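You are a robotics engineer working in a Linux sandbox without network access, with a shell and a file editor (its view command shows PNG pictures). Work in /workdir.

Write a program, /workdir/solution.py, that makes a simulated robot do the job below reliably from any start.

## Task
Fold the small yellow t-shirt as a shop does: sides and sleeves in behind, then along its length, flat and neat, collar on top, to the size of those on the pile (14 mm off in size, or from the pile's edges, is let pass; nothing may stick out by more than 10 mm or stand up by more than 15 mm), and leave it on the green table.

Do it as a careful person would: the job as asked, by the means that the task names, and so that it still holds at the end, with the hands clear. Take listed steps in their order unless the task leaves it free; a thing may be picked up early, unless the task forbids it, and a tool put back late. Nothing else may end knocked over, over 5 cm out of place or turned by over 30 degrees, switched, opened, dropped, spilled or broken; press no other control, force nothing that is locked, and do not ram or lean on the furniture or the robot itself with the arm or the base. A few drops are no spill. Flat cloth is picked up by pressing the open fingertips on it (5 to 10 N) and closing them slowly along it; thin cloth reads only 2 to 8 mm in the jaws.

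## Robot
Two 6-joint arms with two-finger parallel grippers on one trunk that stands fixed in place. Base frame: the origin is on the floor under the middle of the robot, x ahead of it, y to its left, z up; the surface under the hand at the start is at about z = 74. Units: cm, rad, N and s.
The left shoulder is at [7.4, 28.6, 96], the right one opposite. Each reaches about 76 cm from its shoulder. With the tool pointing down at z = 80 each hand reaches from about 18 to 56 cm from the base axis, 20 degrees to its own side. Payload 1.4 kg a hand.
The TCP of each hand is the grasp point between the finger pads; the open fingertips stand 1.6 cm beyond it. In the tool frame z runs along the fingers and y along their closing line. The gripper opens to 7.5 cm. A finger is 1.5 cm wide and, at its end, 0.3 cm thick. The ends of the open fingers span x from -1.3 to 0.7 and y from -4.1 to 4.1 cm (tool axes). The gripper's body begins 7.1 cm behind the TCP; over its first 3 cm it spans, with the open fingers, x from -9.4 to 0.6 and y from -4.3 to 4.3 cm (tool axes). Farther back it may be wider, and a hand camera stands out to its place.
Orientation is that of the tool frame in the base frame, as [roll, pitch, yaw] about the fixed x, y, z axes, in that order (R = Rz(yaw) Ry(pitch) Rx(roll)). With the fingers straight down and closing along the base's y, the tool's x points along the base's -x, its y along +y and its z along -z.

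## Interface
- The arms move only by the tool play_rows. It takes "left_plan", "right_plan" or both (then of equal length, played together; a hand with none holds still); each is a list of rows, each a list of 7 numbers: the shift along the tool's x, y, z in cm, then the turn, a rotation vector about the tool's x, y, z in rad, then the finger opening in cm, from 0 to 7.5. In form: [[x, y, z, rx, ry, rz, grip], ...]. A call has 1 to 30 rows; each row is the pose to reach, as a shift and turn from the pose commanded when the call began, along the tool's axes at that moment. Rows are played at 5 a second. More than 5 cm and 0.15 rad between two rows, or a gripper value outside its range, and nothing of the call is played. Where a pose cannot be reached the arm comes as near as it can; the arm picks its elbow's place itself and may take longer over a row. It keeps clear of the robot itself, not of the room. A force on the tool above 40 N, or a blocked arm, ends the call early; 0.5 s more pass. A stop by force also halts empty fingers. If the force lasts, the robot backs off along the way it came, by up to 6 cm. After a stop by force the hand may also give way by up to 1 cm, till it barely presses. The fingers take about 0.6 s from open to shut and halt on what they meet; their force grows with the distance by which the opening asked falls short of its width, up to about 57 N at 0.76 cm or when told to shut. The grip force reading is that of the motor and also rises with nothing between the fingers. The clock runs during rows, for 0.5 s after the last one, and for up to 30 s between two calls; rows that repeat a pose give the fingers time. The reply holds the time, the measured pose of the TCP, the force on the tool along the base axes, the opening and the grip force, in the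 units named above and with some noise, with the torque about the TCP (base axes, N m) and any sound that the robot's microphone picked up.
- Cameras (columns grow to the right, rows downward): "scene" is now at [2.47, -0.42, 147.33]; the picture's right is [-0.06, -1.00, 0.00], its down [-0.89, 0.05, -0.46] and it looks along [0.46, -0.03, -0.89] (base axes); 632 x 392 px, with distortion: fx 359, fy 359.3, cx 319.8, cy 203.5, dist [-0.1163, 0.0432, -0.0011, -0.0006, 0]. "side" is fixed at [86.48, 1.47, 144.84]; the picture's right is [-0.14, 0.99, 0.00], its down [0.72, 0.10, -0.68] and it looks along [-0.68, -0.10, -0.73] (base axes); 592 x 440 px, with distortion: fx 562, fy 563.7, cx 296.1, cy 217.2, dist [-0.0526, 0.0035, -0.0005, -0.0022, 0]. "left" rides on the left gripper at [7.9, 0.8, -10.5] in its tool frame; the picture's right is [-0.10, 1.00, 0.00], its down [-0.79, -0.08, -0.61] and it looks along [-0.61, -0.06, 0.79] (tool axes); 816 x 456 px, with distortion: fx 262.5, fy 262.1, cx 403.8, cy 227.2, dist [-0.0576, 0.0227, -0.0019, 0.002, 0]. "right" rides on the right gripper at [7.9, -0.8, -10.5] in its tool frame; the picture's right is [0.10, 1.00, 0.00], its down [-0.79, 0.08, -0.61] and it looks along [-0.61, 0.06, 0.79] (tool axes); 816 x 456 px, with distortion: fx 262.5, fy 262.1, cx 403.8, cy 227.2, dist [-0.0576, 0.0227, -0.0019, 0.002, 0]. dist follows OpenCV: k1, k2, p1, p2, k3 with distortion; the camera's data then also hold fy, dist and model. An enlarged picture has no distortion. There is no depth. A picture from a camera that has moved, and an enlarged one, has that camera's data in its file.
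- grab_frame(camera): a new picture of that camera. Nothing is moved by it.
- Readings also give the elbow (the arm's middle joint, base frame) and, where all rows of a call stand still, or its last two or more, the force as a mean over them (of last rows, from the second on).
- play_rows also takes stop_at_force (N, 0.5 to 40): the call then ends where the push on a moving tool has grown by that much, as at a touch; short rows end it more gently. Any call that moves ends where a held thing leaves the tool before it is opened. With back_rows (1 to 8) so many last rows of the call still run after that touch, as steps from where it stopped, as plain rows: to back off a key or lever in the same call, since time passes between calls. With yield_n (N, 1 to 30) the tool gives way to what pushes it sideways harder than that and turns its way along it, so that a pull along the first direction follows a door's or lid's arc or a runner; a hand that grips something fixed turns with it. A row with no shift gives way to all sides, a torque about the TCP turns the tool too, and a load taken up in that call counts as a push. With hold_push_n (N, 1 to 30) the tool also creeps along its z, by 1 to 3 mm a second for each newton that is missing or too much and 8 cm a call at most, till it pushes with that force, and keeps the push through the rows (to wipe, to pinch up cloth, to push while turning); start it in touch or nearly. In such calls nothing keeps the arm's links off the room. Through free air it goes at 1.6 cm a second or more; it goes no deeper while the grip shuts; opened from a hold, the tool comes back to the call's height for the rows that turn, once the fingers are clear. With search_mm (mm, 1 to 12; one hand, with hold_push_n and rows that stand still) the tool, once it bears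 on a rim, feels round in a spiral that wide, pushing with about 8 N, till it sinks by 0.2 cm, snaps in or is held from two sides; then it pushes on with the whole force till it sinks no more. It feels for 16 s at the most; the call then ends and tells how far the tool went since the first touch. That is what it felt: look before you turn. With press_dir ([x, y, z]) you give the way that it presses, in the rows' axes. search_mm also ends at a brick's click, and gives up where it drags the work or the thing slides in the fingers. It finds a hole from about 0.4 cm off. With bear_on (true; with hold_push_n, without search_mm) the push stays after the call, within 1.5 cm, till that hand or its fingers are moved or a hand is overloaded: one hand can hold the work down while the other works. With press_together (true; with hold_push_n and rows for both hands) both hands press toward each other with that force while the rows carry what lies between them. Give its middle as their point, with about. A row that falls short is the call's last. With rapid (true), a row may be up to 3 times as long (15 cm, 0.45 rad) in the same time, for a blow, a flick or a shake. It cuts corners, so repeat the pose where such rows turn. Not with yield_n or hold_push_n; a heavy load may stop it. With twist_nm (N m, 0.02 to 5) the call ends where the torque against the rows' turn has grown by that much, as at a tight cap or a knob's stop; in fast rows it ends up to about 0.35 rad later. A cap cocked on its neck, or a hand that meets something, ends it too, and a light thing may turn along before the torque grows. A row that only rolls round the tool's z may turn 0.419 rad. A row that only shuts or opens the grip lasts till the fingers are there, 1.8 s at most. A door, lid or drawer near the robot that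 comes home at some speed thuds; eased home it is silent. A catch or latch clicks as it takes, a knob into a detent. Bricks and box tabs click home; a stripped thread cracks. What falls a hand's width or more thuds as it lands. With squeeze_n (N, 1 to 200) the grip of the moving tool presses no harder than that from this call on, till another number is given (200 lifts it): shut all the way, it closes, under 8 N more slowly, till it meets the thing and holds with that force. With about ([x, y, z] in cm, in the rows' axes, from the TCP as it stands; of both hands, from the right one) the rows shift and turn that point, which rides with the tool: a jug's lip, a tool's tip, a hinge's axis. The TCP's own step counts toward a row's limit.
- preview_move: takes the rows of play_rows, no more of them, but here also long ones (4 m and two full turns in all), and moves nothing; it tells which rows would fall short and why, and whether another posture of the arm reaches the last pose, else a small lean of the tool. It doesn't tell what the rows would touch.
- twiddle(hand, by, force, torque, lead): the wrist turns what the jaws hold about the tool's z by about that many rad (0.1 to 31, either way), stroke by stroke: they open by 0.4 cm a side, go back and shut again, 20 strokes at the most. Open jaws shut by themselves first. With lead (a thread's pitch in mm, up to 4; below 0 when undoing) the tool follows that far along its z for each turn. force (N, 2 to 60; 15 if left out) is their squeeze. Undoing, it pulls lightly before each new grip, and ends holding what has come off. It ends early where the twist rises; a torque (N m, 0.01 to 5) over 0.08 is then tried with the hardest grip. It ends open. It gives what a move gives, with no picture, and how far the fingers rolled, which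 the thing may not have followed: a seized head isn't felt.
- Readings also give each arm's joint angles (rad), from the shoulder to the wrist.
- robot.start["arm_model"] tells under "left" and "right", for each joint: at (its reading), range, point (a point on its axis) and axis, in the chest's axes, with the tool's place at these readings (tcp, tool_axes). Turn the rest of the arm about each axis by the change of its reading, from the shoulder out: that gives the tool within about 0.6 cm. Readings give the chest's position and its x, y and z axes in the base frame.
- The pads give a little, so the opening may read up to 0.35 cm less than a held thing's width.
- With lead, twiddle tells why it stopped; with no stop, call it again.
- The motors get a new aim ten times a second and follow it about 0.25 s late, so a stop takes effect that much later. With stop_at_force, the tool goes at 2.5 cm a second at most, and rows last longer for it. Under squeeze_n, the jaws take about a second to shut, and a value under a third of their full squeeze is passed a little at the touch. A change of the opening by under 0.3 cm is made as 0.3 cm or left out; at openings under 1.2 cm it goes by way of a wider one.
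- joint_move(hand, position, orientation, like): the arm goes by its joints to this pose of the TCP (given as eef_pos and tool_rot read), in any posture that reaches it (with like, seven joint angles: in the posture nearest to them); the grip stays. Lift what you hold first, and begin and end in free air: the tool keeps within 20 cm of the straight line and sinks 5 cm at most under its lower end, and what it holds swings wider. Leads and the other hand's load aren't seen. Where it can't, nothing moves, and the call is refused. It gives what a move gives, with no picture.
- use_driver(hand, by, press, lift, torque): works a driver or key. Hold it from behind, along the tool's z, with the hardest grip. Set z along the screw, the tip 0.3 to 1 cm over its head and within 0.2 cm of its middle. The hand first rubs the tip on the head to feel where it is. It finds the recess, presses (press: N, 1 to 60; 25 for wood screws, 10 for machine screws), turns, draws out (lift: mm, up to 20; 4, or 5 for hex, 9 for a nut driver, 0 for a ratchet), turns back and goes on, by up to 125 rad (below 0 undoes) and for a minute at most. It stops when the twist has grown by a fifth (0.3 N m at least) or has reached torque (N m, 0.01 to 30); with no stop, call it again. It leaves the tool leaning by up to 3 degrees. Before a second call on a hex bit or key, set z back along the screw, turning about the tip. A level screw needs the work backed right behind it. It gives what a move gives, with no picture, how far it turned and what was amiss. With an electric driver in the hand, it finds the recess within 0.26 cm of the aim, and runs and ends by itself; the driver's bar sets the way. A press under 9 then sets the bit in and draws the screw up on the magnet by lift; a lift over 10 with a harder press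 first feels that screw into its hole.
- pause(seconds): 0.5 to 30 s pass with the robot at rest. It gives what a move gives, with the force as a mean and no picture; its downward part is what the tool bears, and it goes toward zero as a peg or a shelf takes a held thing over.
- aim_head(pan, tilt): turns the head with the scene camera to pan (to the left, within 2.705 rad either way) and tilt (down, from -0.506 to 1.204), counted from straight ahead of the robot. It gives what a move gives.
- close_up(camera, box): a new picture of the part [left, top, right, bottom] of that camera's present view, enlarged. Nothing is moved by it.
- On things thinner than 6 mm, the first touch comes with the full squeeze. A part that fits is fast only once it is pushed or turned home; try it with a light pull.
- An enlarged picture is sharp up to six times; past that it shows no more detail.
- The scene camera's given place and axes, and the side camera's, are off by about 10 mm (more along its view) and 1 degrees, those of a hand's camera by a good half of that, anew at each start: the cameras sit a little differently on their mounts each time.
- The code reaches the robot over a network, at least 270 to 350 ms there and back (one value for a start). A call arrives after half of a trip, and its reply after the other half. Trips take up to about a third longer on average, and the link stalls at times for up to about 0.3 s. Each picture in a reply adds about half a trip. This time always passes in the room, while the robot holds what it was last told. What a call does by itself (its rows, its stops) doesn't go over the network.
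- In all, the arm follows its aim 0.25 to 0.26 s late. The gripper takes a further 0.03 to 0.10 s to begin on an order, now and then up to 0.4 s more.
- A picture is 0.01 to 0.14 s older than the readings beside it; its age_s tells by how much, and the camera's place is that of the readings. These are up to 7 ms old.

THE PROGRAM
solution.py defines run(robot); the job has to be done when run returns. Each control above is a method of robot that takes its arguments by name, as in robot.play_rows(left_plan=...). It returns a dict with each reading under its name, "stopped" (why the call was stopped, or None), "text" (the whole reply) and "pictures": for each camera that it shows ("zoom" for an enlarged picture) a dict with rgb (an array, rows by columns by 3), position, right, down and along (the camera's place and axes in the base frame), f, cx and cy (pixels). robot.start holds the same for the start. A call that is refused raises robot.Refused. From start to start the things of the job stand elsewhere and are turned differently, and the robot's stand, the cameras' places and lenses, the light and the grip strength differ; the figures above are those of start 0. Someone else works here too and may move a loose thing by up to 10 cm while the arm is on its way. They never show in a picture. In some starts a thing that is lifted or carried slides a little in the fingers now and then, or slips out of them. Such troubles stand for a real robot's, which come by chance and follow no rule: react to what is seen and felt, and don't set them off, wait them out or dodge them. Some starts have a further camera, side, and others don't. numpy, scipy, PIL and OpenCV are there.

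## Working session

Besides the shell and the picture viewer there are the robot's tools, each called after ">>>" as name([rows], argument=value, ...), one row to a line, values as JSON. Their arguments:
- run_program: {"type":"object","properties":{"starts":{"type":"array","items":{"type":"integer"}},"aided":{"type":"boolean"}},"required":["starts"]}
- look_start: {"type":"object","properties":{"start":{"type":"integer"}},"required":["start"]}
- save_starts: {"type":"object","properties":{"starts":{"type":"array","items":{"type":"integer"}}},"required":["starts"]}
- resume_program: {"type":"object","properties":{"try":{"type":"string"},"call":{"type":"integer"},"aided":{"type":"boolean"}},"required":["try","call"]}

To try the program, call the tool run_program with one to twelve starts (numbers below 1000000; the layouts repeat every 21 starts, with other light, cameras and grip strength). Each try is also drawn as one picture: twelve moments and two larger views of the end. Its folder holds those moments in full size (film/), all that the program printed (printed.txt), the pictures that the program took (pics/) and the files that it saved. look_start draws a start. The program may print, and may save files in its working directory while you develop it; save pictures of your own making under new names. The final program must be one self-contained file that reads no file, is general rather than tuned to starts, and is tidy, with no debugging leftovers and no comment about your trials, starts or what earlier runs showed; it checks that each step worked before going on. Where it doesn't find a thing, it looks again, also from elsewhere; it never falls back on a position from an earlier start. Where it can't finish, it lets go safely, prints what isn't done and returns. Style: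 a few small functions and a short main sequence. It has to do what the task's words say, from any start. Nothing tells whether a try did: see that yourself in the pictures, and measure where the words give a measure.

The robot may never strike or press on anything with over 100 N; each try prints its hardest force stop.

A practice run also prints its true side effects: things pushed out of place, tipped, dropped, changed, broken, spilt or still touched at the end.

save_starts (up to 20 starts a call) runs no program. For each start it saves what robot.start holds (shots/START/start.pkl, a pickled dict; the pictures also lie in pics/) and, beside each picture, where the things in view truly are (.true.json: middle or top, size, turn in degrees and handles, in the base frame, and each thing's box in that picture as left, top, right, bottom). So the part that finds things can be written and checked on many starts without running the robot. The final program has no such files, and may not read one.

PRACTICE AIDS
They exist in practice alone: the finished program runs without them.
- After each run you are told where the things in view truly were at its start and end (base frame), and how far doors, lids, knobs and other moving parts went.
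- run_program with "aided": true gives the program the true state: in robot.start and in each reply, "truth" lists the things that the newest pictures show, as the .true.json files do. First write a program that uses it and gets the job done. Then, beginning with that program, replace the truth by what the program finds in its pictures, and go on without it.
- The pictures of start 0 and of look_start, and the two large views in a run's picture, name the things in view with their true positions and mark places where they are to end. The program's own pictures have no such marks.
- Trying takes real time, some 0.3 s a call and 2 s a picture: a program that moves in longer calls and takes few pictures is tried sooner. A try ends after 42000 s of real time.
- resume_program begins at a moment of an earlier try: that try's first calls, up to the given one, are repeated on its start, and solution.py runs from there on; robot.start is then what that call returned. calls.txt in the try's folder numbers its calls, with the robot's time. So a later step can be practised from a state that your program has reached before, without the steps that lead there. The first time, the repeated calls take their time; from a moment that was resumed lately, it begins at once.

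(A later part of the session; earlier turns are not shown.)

```bash
cd /workdir; cat rep.py tmp/last.py sheet.py mk.sh ids.py | cut -c1-220; ls runs/017_start1; cat runs/017_start1/log.txt | cut -c1-170 | head -170
```

```text
import sys,glob,re
from sheet import sheet
run=sys.argv[1]; names=sys.argv[2].split(','); pat=sys.argv[3] if len(sys.argv)>3 else None
ds=sorted(glob.glob(f'runs/{run}_start*'),key=lambda d:int(d.split('start')[1]))
for d in ds:
    if pat:
        L=open(d+'/log.txt').read().split('\n'); out=[]
        for l in L:
            m=re.search(r"truth (\S+) .*'top_z': ([0-9.]+)",l)
            if m:
                if m[1] in names: out.append(f'{m[1]}:z{float(m[2])-74:.1f}')
            elif re.search(pat,l): out.append(re.sub(r'\s+',' ',l.strip())[:90])
        print(d.split('start')[1],'|'.join(out))
from PIL import Image, ImageDraw
n=len(ds); w=min(330,1600//n); S=Image.new('RGB',(w*n,w*len(names)))
for i,d in enumerate(ds):
    for j,nm in enumerate(names):
        f=sorted(glob.glob(f'{d}/v[0-9][0-9]_{nm}.png'))
        if f:
            im=Image.open(f[-1]).convert('RGB'); W,H=im.size; c=min(W,H)*0.42; im=im.crop((int(W/2-c),int(H/2-c),int(W/2+c),int(H/2+c))).resize((w,w),Image.LANCZOS)
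            ImageDraw.Draw(im).text((3,3),d.split('start')[1]+' '+nm,fill=(255,0,0)); S.paste(im,(i*w,j*w))
S.save('tmp/a.png')
import sys,glob
from PIL import Image, ImageDraw
run=sys.argv[1]; starts=sys.argv[2].split(','); names=sys.argv[3].split(','); box=[float(v) for v in sys.argv[4].split(',')] if len(sys.argv)>4 else [0,0,1,1]; cols=int(sys.argv[5]) if len(sys.argv)>5 else 4
ims=[]
for s in starts:
    for nm in names:
        f=sorted(glob.glob(f'runs/{run}_start{s}/v[0-9]*_{nm}.png'))
        f=[x for x in f if x.split('/')[-1].split('_',1)[1]==nm+'.png']
        if not f: continue
        im=Image.open(f[-1]).convert('RGB'); W,H=im.size; im=im.crop((int(W*box[0]),int(H*box[1]),int(W*box[2]),int(H*box[3])))
        w=1600//cols; im=im.resize((w,int(im.height*w/im.width)),Image.LANCZOS); ImageDraw.Draw(im).text((3,3),s+' '+nm,fill=(255,0,0)); ims.append(im)
h=max(i.height for i in ims); S=Image.new('RGB',(1600,h*((len(ims)+cols-1)//cols)))
for i,im in enumerate(ims): S.paste(im,(i%cols*(1600//cols),i//cols*h))
S.save('tmp/a.png')
import sys,glob
from PIL import Image, ImageDraw
def sheet(fs,out='/workdir/tmp/a.png',W=1600,H=380):
    ims=[]
    for f in fs:
        im=Image.open(f).convert('RGB'); im=im.resize((int(im.width*H/im.height),H),Image.LANCZOS)
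        ImageDraw.Draw(im).text((4,4),f.split('/')[-2][-12:]+' '+f.split('/')[-1][:-4],fill=(255,0,0)); ims.append(im)
    x=y=0;pos=[];mw=0
    for im in ims:
        if x+im.width>W: x=0;y+=H
        pos.append((x,y)); x+=im.width; mw=max(mw,x)
    S=Image.new('RGB',(mw,y+H))
    for im,p in zip(ims,pos): S.paste(im,p)
    S.save(out)
if __name__=='__main__':
    H=int(sys.argv[1]); fs=[]
    for a in sys.argv[2:]: fs+=sorted(glob.glob(a))
    sheet(fs,H=H)
#!/bin/bash
cd /workdir; cat lib.py ids.py steps.py ${1:-exp.py} > solution.py; python3 -m py_compile solution.py
IDS={(35.89, 24.5): 3, (34.77, 18.98): 184, (26.81, 5.77): 8, (32.88, 7.31): 5, (30.74, 12.9): 17, (35.91, 16.41): 79, (36.35, 15.75): 9, (26.49, 7.7): 2, (26.31, 6.64): 11, (36.34, 15.93): 13, (26.74, 6.84): 6, (30.5, 1
def start_id(robot): return IDS[tuple(robot.start['left_eef_pos'][:2])]
calls.txt
film.png
log.txt
printed.txt
solution.py
v01_start.png
v02_first_left.png
v03_A.png
v04_Rpress_right.png
v05_R.png
v06_R_side.png
v07_B.png
v08_Lpress_right.png
v09_L.png
v10_L_side.png
v11_C.png
v12_Epre_left.png
v13_Epre_right.png
v14_Epress_left.png
v15_Epress_right.png
v16_Eup_left.png
v17_Eup_right.png
v18_E_lift.png
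v19_E_top_side.png
v20_E_top.png
v21_E_low.png
v22_Eheld_left.png
v23_Eheld_right.png
v24_E_held.png
v25_E.png
v26_E_side.png
v27_P.png
v28_P_side.png
[2s/11] go l tip [30.42 23.64 95.83] F [1.2, -0.4, 0.2] w 7.5 ff 0.1 
[2s/11] go r tip [ 17.89 -53.97  95.93] F [-1.1, 1.2, 0.2] w 7.5 ff 0.1 
   truth start {'corners': [[51.8, -0.3, 74.3], [26.4, -11.9, 74.5], [30.6, -38.5, 74.2], [58.4, -41.6, 74.3]], 'top_z': 74.9, 'own_corners': [[30.6, -38.5, 74.2], [26.4,
   calib [ 0.79 -0.38 -1.29] [0.79 0.47 0.25] 0.057 1.0
SURVEY [ 30.03 -26.22   0.16   1.  ] 1.0 edge 26.6 pile -53.4
[8s/38] go l tip [ 36.81 -11.51  85.48] F [-2.0, 2.5, -0.5] w 7.5 ff 0.1 
   tipv left [-7.95  0.1  12.2 ]
   sight left first at [ 38.46 -10.8   84.95] off [ 1.65  0.71 -0.53] turn [1.2 3.2 0.2] q 0.92 n 239
[11s/56] go l tip [30.5  23.75 95.9 ] F [1.0, 0.0, -1.3] w 7.5 ff 0.1 
[14s/66] go r tip [ 41.37 -24.34  88.12] F [-2.5, -1.1, -0.4] w 7.5 ff 0.1 
   tipv right [-7.48  1.11 11.91]
   sight right  at [ 42.8  -25.32  88.34] off [ 1.44 -0.98  0.22] turn [ 1.6 -1.1 -3. ] q 0.99 n 242
SLIDE [ 30.03 -26.22   0.16   1.  ] to [ 27.63 -21.     0.     1.  ]
[19s/84] over r tip [ 41.23 -24.3   78.57] F [-0.6, -0.3, 0.7] w 7.5 ff 0.1 
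   sight right  at [ 40.98 -24.18  78.35] off [ 1.18 -0.85  0.01] turn [ 0.6 -1.3 -3.9] q 0.94 n 291
[21s/92] near r tip [ 40.8  -24.53  75.9 ] F [-0.4, 0.3, 0.7] w 7.5 ff 0.1 
[22s/172] press r tip [ 40.92 -24.49  74.1 ] F [-1.5, 0.8, 10.5] w 7.5 ff 0.1 
[24s/304] slide r tip [ 39.78 -22.32  74.26] F [1.2, -3.1, 10.7] w 7.49 ff 0.1 
[25s/419] rest r tip [ 39.16 -21.06  74.31] F [2.8, -2.6, 11.7] w 7.49 ff 0.0 
[27s/520] lift r tip [ 38.89 -21.39  81.7 ] F [0.0, -0.2, -0.1] w 7.5 ff 0.1 
[32s/539] go l tip [30.48 23.76 95.9 ] F [0.9, 0.1, 0.1] w 7.5 ff 0.0 
[32s/539] go r tip [ 18.04 -53.78  95.85] F [-0.1, 2.1, -1.2] w 7.5 ff 0.0 
   truth A {'corners': [[53.2, 0.2, 74.1], [26.5, -7.2, 74.3], [26.6, -34.1, 74.2], [53.7, -41.2, 74.3]], 'top_z': 74.9, 'own_corners': [[26.6, -34.1, 74.2], [26.5, -7.2,
   RELOOK A [ 28.  -21.6   0.    1. ] off [ 0.37 -0.6   0.    0.  ] 1.0
FOLD -1 tilts 0.15 0.35 25.9 19.4 dip 2.0 high 0.55 yaw 0.0 lean 0.45 ret 0 up 3
[36s/553] go r tip [ 53.95 -17.19  83.38] F [-1.6, -1.6, -0.1] w 4.0 ff 0.1 
   sight right  at [ 54.46 -17.3   83.3 ] off [ 1.69 -0.96 -0.08] turn [ 1.9 -1.8 -2.7] q 1.00 n 222
[39s/564] over r tip [ 54.34 -43.01  79.04] F [-1.5, -0.2, 0.0] w 4.0 ff 0.0 
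   sight right  at [ 54.45 -43.33  78.98] off [ 1.8  -1.28 -0.14] turn [ 2.2 -0.7 -3. ] q 0.97 n 214
[42s/573] near r tip [ 53.73 -43.1   75.42] F [-0.1, -0.8, 0.7] w 4.0 ff 0.1 
[43s/661] press r tip [ 54.23 -42.98  74.1 ] F [-0.4, -0.3, 4.4] w 4.0 ff 0.1 
[45s/763] more r tip [ 54.22 -43.    74.01] F [0.2, -0.9, 10.9] w 3.98 ff 0.0 
   sight right Rpress at [ 54.01 -42.96  74.12] off [ 1.6  -1.24 -0.04] turn [ 2.9 -0.6 -3.7] q 0.98 n 392
   MISS {'right': array([-0.03,  0.06, -0.  ])}
[48s/1005] shut r tip [ 54.62 -41.3   74.  ] F [0.8, -2.7, 10.2] w 0.13 ff 54.3 
[49s/1109] up r tip [ 54.7  -41.16  76.69] F [-2.1, 0.9, 0.3] w 0.13 ff 53.8 
   TRY R 0 ['right']
[51s/1253] rise r tip [ 52.94 -30.91  82.7 ] F [0.8, -0.3, 0.4] w 0.13 ff 54.0 
   PICK [ 25.93 -19.46] shift [ 0.32 -0.66 -0.    0.  ] 1.0
[53s/1420] fall r tip [ 52.56 -21.45  80.25] F [-2.4, -0.7, 0.3] w 0.13 ff 53.6 
[55s/1495] land r tip [ 54.36 -20.61  78.68] F [-2.4, -0.9, -0.4] w 0.13 ff 53.7 
      prof [9.8 9.5 9.2 8.7 8.5 8.1 7.8 7.4]
   HELD 0.11 2.75 z 4.7 LINE [9.87 7.7 ] 1.0
[56s/1608] settle r tip [ 55.53 -20.14  78.53] F [-2.3, -0.6, 0.3] w 0.13 ff 53.4 
      prof [8.3 8.3 8.2 8.  7.8 7.7 7.7 7.5]
   HELD 1.29 2.29 z 4.5 LINE [8.3  7.58] 1.0
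[58s/1701] settle r tip [ 55.98 -19.96  78.5 ] F [-2.6, -2.1, 1.1] w 0.13 ff 54.6 
      prof [7.4 7.4 7.5 7.5 7.5 7.5 7.6 7.5]
   HELD 1.74 2.12 z 4.5 LINE [7.44 7.56] 1.0
[60s/1866] settle r tip [ 56.09 -19.28  75.57] F [-2.7, -2.3, 0.5] w 0.13 ff 54.3 
   END 1.85 1.44
[63s/1929] free r tip [ 55.6  -17.91  82.91] F [-0.4, -0.4, -1.3] w 2.02 ff 0.1 
[66s/1940] go l tip [30.4  23.81 95.91] F [-1.0, 0.1, -0.5] w 7.5 ff 0.1 
[66s/1940] go r tip [ 17.89 -53.9   95.84] F [-0.2, 1.2, -0.3] w 2.02 ff 0.2 
   truth R {'corners': [[53.6, -0.4, 74.2], [26.9, -7.9, 74.4], [26.9, -28.6, 74.2], [60.5, -28.1, 74.9]], 'top_z': 76.5, 'own_corners': [[27.2, -26.8, 74.7], [26.9, -7.9
   RELOOK R [ 28.33 -22.25   0.01   1.  ] off [-0.01  0.02 -0.    0.  ] 1.0
      prof [7.5 7.5 7.5 7.5 7.6 7.5 7.5 7.5]
   DONE R [7.5  7.53]
SLIDE [ 28.33 -22.25   0.01   1.  ] to [ 27.63 -28.     0.     1.  ]
[70s/1956] over r tip [ 45.6  -20.63  78.62] F [0.5, 0.6, 1.1] w 4.02 ff 0.0 
   sight right  at [ 45.71 -20.69  78.58] off [ 1.8  -1.02 -0.11] turn [ 1.3 -1.  -3.3] q 1.00 n 225
[72s/1965] near r tip [ 45.47 -20.8   75.98] F [1.3, 0.5, -0.1] w 4.02 ff 0.0 
[74s/2000] press r tip [ 45.35 -20.62  74.07] F [-0.3, -1.3, 6.4] w 4.02 ff 0.0 
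[76s/2061] slide r tip [ 45.51 -25.14  74.02] F [0.6, 4.0, 9.7] w 4.0 ff 0.1 
[77s/2105] rest r tip [ 45.21 -26.54  74.03] F [2.2, 3.0, 10.0] w 4.0 ff 0.1 
[79s/2146] lift r tip [ 44.92 -26.37  81.27] F [-0.1, -0.5, -0.7] w 4.02 ff 0.1 
[82s/2154] go l tip [30.4  23.84 95.93] F [0.9, 0.5, -0.5] w 7.5 ff 0.1 
[82s/2154] go r tip [ 18.08 -53.94  95.85] F [-0.5, 0.5, -1.5] w 4.02 ff 0.1 
   truth B {'corners': [[52.6, -5.6, 74.2], [27.4, -12.8, 74.4], [26.7, -33.6, 75.2], [60.5, -33.0, 74.8]], 'top_z': 76.5, 'own_corners': [[27.1, -31.7, 74.7], [27.4, -12
   RELOOK B [ 28.1  -27.7    0.02   1.  ] off [0.46 0.3  0.02 0.  ] 0.93
FOLD 1 tilts 0.25 0.2 25.4 19.4 dip 2.0 high 0.55 yaw 0.15 lean 0.45 ret 0 up 3
[85s/2166] go r tip [ 53.87 -31.69  83.42] F [-3.8, 0.0, -0.8] w 4.02 ff 0.2 
   sight right  at [ 53.62 -32.29  83.96] off [ 1.55 -1.62  0.43] turn [ 1.5 -1.  -3.6] q 0.98 n 205
[88s/2175] over r tip [53.07 -5.62 78.99] F [-0.1, 0.5, 0.1] w 4.02 ff 0.1 
   sight right  at [53.11 -4.85 78.56] off [ 1.6  -0.85  0.  ] turn [ 1.3 -1.1 -2.6] q 0.89 n 221
[90s/2189] near r tip [52.22 -6.03 74.79] F [2.7, 1.8, -0.6] w 4.02 ff 0.1 
[92s/2217] press r tip [53.01 -5.7  74.32] F [-0.8, -0.7, 5.8] w 4.02 ff 0.2 
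   sight right Lpress at [53.14 -5.7  74.18] off [ 1.72 -0.86 -0.14] turn [ 1.3 -1.3 -2. ] q 1.00 n 221
   MISS {'right': array([-0.31, -0.19, -0.  ])}
[95s/2313] shut r tip [53.89 -7.95 74.24] F [-1.5, 1.4, 5.1] w 0.13 ff 53.7 
[96s/2380] up r tip [53.88 -7.78 77.01] F [-2.8, -0.2, 0.5] w 0.13 ff 54.5 
   TRY L 0 ['right']
[98s/2477] rise r tip [ 52.63 -17.79  83.11] F [3.4, 0.6, 0.4] w 0.13 ff 54.2 
   PICK [25.72 19.58] shift [-0.09  0.06  0.01  0.  ] 1.0
[100s/2583] fall r tip [ 51.85 -27.59  81.  ] F [-1.6, 0.9, -1.1] w 0.13 ff 54.1 
[102s/2656] land r tip [ 54.08 -28.7   79.34] F [-2.1, 0.1, -0.4] w 0.13 ff 54.6 
      prof [10.4  9.8  9.3  8.8  8.4  8.3  8.2  8. ]
   HELD 0.28 2.56 z 5.3 LINE [10.46  8.11] 0.99
[103s/2799] settle r tip [ 55.6  -29.16  79.13] F [-2.9, 0.2, 1.1] w 0.13 ff 54.3 
      prof [8.5 8.4 8.2 7.9 7.9 7.8 8.  7.9]
   HELD 1.78 2.05 z 5.1 LINE [8.55 7.96] 1.0
[105s/2919] settle r tip [ 55.96 -29.18  79.2 ] F [-2.3, 0.3, 0.5] w 0.13 ff 53.9 
      prof [8.3 8.1 7.8 7.5 7.6 7.7 7.9 7.9]
   HELD 2.14 2.03 z 5.2 LINE [8.35 7.92] 0.99
[107s/3036] settle r tip [ 56.41 -29.43  79.24] F [-4.2, 0.5, -0.1] w 0.13 ff 54.2 
      prof [7.4 7.3 7.1 7.1 7.1 7.5 7.8 7.9]
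   HELD 2.59 1.77 z 5.2 LINE [7.44 7.81] 1.0
[109s/3173] settle r tip [ 56.51 -29.78  76.2 ] F [-3.9, 1.3, 0.4] w 0.13 ff 54.1 
   END 2.68 1.42
[111s/3246] free r tip [ 56.08 -31.25  84.12] F [0.9, 0.0, 0.0] w 2.02 ff 0.0 
[114s/3256] go l tip [30.37 23.87 95.96] F [0.6, -0.5, 0.2] w 7.5 ff 0.0 
[114s/3256] go r tip [ 18.2  -53.85  95.45] F [-0.2, 0.5, -1.9] w 2.02 ff 0.0 
   truth L {'corners': [[59.7, -17.7, 74.5], [26.9, -19.1, 74.2], [26.9, -33.7, 75.2], [60.5, -32.5, 74.8]], 'top_z': 76.6, 'own_corners': [[27.1, -31.9, 74.7], [27.1, -2
   RELOOK L [ 28.02 -27.72   0.03   1.  ] off [-0.02  0.01  0.    0.  ] 1.0
      prof [7.6 7.4 7.3 7.3 7.5 7.7 8.1 8.1]
   DONE L [7.57 8.1 ]
SLIDE [ 28.02 -27.72   0.03   1.  ] to [27.  0.  0.  1.]
[119s/3276] over r tip [ 44.79 -26.98  78.53] F [-0.1, -0.5, 0.1] w 4.13 ff 0.0 
   sight right  at [ 45.02 -26.71  77.65] off [ 1.78 -1.35 -0.45] turn [ 1.8 -1.1 -2.9] q 1.00 n 242
[121s/3284] near r tip [ 44.57 -27.05  76.06] F [0.6, -0.4, 0.3] w 4.13 ff 0.0 
[123s/3338] press r tip [ 44.51 -27.13  73.72] F [-0.8, 0.8, 6.4] w 3.82 ff 0.3 
[128s/3535] slide r tip [44.59 -0.12 74.05] F [3.6, -0.7, 7.3] w 4.02 ff 0.0 
[129s/3577] rest r tip [44.    0.43 74.03] F [4.3, -0.6, 7.6] w 4.02 ff 0.0 
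[130s/3614] lift r tip [43.91  0.19 80.9 ] F [0.3, 0.4, -0.8] w 4.03 ff 0.1 
[134s/3623] go l tip [30.34 23.87 95.97] F [0.3, -0.5, -0.4] w 7.5 ff 0.0 
[134s/3623] go r tip [ 17.97 -53.98  95.86] F [-1.0, 1.1, -0.6] w 4.03 ff 0.0 
   truth C {'corners': [[59.7, 7.3, 75.1], [26.7, 7.7, 74.2], [27.0, -7.2, 75.1], [58.9, -8.1, 74.8]], 'top_z': 76.4, 'own_corners': [[27.1, -5.1, 74.7], [27.2, 3.1, 74.7
   RELOOK C [27.58  1.39 -0.08  1.  ] off [ 0.58  1.39 -0.08  0.  ] 0.93
LAST [27.58  1.39 -0.08  1.  ] (50, 110) apex 6 spread 0.6 depth 2.7 [8.11 7.48 7.48 7.41]
[141s/3641] go l tip [40.77 12.04 85.15] F [-1.1, 0.3, 1.3] w 4.5 ff 0.1 
[141s/3641] go r tip [ 40.63 -10.57  84.85] F [-0.7, -0.9, -0.2] w 4.34 ff 0.0 
   sight left Epre at [41.   11.03 85.51] off [ 1.88 -0.31 -0.17] turn [1.9 3.4 0.7] q 0.91 n 264
   sight right Epre at [40.46 -9.69 85.3 ] off [ 1.62 -0.47 -0.  ] turn [-1.4 -0.4 -3.6] q 0.90 n 206
   CORNER left [34.08  7.55]
   CORNER right [34.41 -6.82]
[145s/3655] over l tip [62.09  5.71 78.9 ] F [-0.4, 0.6, 0.4] w 4.5 ff 0.2 
[145s/3655] over r tip [61.35 -7.68 78.93] F [2.2, 1.0, -0.2] w 4.34 ff 0.0 
   sight left  at [62.38  6.37 78.73] off [ 2.17  0.36 -0.33] turn [-0.3  2.6 -0.1] q 0.83 n 255
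   sight right  at [61.41 -7.93 78.81] off [ 1.68 -0.73 -0.12] turn [ 1.4 -1.4 -3.6] q 0.97 n 215
[148s/3673] near l tip [61.63  6.56 76.03] F [1.1, -0.5, 0.9] w 4.5 ff 0.1 
[148s/3673] near r tip [60.76 -8.58 76.16] F [-2.1, -1.6, 0.7] w 4.34 ff 0.0 
[150s/3731] press l tip [62.43  5.71 74.73] F [0.2, 0.7, 8.5] w 4.5 ff 0.6 
[150s/3731] press r tip [61.35 -8.17 74.09] F [2.0, -0.3, 7.4] w 4.34 ff 0.0 
   sight left Epress at [62.48  5.44 74.14] off [ 2.23  0.08 -0.92] turn [0.5 3.  0.6] q 1.00 n 351
   sight right Epress at [61.53 -8.33 74.1 ] off [ 1.86 -0.89 -0.11] turn [-0.2  0.6 -4. ] q 0.93 n 224
   MISS {'left': array([-0.48,  0.52, -0.  ]), 'right': array([-0.37,  0.19, -0.  ])}
[154s/3874] shut l tip [61.11  4.27 74.94] F [3.3, 0.6, 5.9] w 0.26 ff 54.1 
[154s/3874] shut r tip [60.26 -6.3  74.18] F [2.5, -0.8, 4.6] w 0.22 ff 53.8 
[155s/3934] up l tip [61.38  4.47 78.22] F [-3.2, 1.9, -0.1] w 0.26 ff 53.4 
[155s/3934] up r tip [60.62 -6.33 77.36] F [-2.7, -1.9, 0.5] w 0.22 ff 54.0 
   TRY E 0 ['left', 'right']
   PICK {'left': array([32.72,  5.5 ]), 'right': array([32.92, -5.41])}
[158s/4038] lift l tip [67.71  3.73 79.3 ] F [-2.2, 0.6, 0.0] w 0.26 ff 53.7 
[158s/4038] lift r tip [66.72 -7.57 78.1 ] F [-0.4, -0.3, 0.8] w 0.21 ff 54.0 
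   truth E_lift {'corners': [[35.3, 9.2, 74.2], [33.4, -5.5, 75.2], [67.3, -6.0, 78.2], [69.2, 1.7, 77.7]], 'top_z': 79.5, 'own_corners': [[33.8, -3.5, 74.7], [35.2, 4.7,
   HEM [35.56  1.08 -0.09  1.  ] 0.91 short -0.6 {'left': array([31.76,  5.68]), 'right': array([31.84, -5.66])}
[162s/4151] top l tip [53.84  5.44 79.22] F [2.2, -1.1, -0.4] w 0.26 ff 53.8 
[162s/4151] top r tip [53.   -6.95 79.41] F [1.8, 0.9, -0.7] w 0.21 ff 53.8 
   truth E_top {'corners': [[35.1, 9.4, 75.2], [32.8, -5.5, 75.1], [55.5, -8.2, 76.7], [56.3, 7.3, 76.4]], 'top_z': 81.2, 'own_corners': [[33.3, -3.4, 74.7], [34.9, 4.8, 
   TOP shift [-0.34  0.16 -0.03  0.  ] 0.99
[165s/4254] fall l tip [42.99  6.25 78.27] F [2.3, 0.3, -0.6] w 0.24 ff 54.1 
[165s/4254] fall r tip [41.53 -5.75 78.42] F [0.8, 0.5, -0.8] w 0.21 ff 54.5 
   truth E_low {'corners': [[34.8, 10.1, 74.7], [32.5, -5.5, 75.1], [50.3, -7.4, 74.9], [51.3, 7.5, 77.0]], 'top_z': 80.1, 'own_corners': [[33.0, -3.5, 74.7], [34.5, 5.3,
   LOW shift [-0.42 -0.15  0.01  0.  ] 0.88
[167s/4347] settle l tip [39.28  6.35 76.84] F [2.1, -0.3, -1.6] w 0.24 ff 54.0 
[167s/4347] settle r tip [37.81 -5.5  76.77] F [2.1, 0.3, 0.2] w 0.21 ff 53.4 
   END {'left': array([3.87, 5.73, 3.78, 5.82]), 'right': array([ 3.73, -6.22,  3.58, -6.29])}
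   truth E_held {'corners': [[32.9, 10.0, 74.3], [31.3, -5.8, 75.1], [48.0, -7.2, 75.7], [48.7, 8.2, 74.3]], 'top_z': 78.4, 'own_corners': [[31.6, -3.8, 74.7], [32.7, 5.5
[171s/4474] free l tip [32.92  9.82 83.54] F [0.3, -0.1, -0.7] w 1.63 ff 0.0 
[171s/4474] free r tip [30.59 -7.8  83.35] F [0.4, -0.8, -2.0] w 1.62 ff 0.0 
[177s/4491] go l tip [30.   23.83 95.94] F [-1.4, 0.1, -0.8] w 1.63 ff 0.1 
[177s/4491] go r tip [ 18.12 -53.75  95.93] F [-0.3, 1.0, -1.3] w 1.62 ff 0.0 
   truth E {'corners': [[32.9, 10.0, 74.5], [31.2, -5.7, 75.1], [48.1, -7.3, 75.5], [49.0, 7.9, 76.2]], 'top_z': 77.6, 'own_corners': [[31.5, -3.7, 74.7], [32.8, 5.5, 75.
   SIZE E len 17.5 hem -1.3 wid 16.5 L [7.9 7.9 8.  8.  7.8 7.9] R [-7.9 -8.5 -8.2 -8.1 -7.8 -7.7]
[182s/4509] pat r tip [44.06  0.36 79.52] F [0.4, -0.1, 1.2] w 7.5 ff 0.0 
[184s/4549] pat r tip [43.84  0.24 75.01] F [-1.2, 0.1, 8.9] w 7.5 ff 0.1 
[186s/4596] pat r tip [43.59 -0.05 81.82] F [-0.6, -0.9, -0.7] w 7.5 ff 0.1 
[188s/4601] pat r tip [50.46 -0.29 79.66] F [0.5, 0.4, 0.3] w 7.5 ff 0.1 
[190s/4633] pat r tip [50.64 -0.18 74.76] F [0.8, -0.8, 5.6] w 7.5 ff 0.1 
[192s/4680] pat r tip [50.44 -0.33 81.59] F [0.6, 0.5, 0.7] w 7.5 ff 0.0 
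```

```bash
cd /workdir; python3 tmp/last.py 017 1,0,5,3,15,7,6,13,19,17,10,11 E 2>&1 | tail -3; df -h /workdir | tail -1; free -g
```

```text
/dev/vda        252G  2.5G   79G   4% /
               total        used        free      shared  buff/cache   available
Mem:               3           0           3           0           0           3
Swap:              0           0           0
```

View /workdir/tmp/a.png

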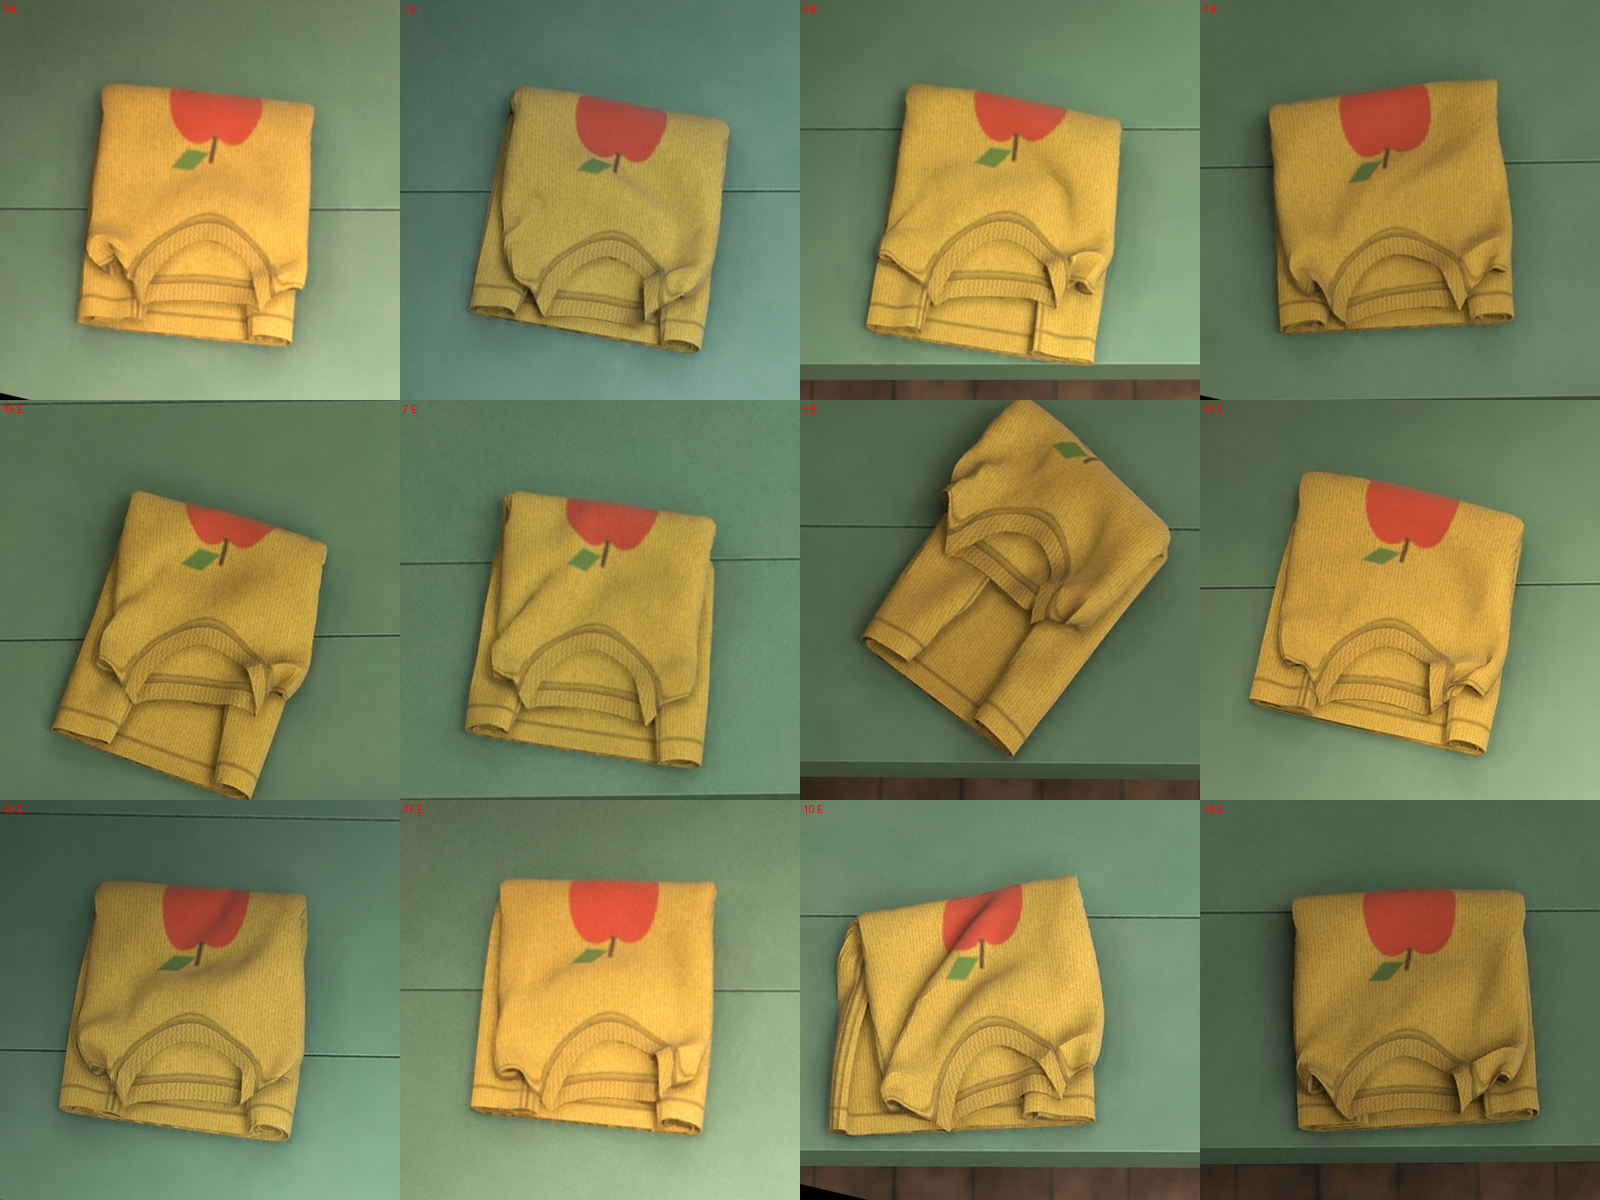

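View /workdir/runs/017_start1/film.png

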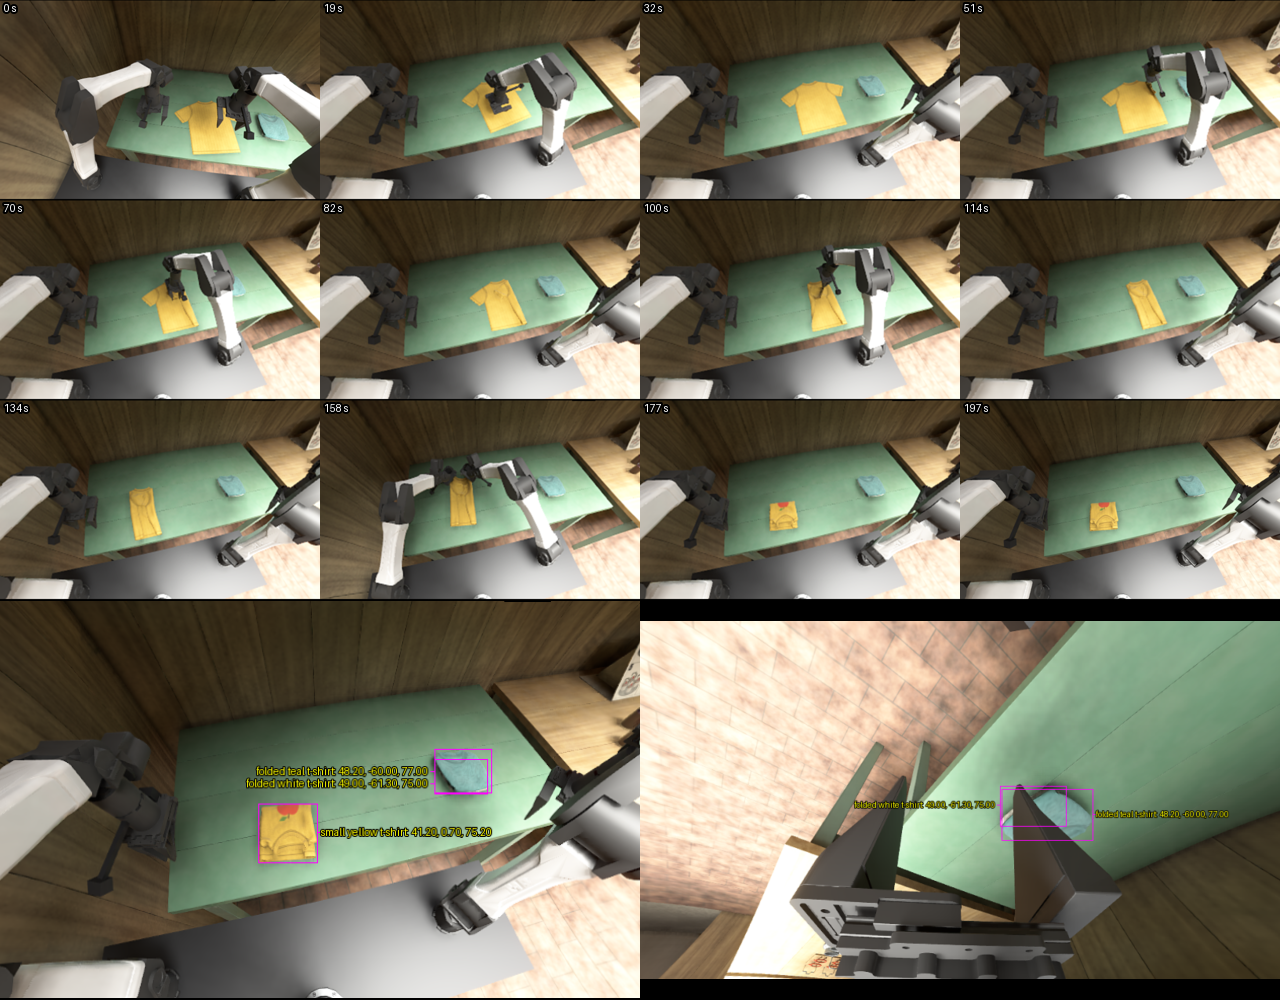

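```bash
cd /workdir; python3 tmp/last.py 017 1,0,5,3,15,7,13,19,17 E_side 0.1,0.15,0.9,0.85 3; cp tmp/a.png tmp/b.png; python3 tmp/last.py 017 1,15,19 R_side,L_side,C 0,0,1,1 3; grep -h "truth [A-Z] " runs/017_start1/log.txt | cut -c1-600 | tail -2
```

```text
   truth E {'corners': [[32.9, 10.0, 74.5], [31.2, -5.7, 75.1], [48.1, -7.3, 75.5], [49.0, 7.9, 76.2]], 'top_z': 77.6, 'own_corners': [[31.5, -3.7, 74.7], [32.8, 5.5, 75.7], [41.0, -1.0, 74.5], [40.4, 5.4, 75.5]], 'lies_open': 0.29, 'neck': [34.4, 0.6, 74.7]}
   truth P {'corners': [[32.8, 10.1, 74.5], [30.5, -5.6, 75.1], [47.8, -7.8, 75.1], [49.3, 7.2, 76.1]], 'top_z': 77.5, 'own_corners': [[30.9, -3.6, 74.7], [32.5, 5.7, 75.3], [40.5, -1.2, 74.5], [40.4, 5.2, 75.5]], 'lies_open': 0.3, 'neck': [34.1, 0.6, 74.7]}
```

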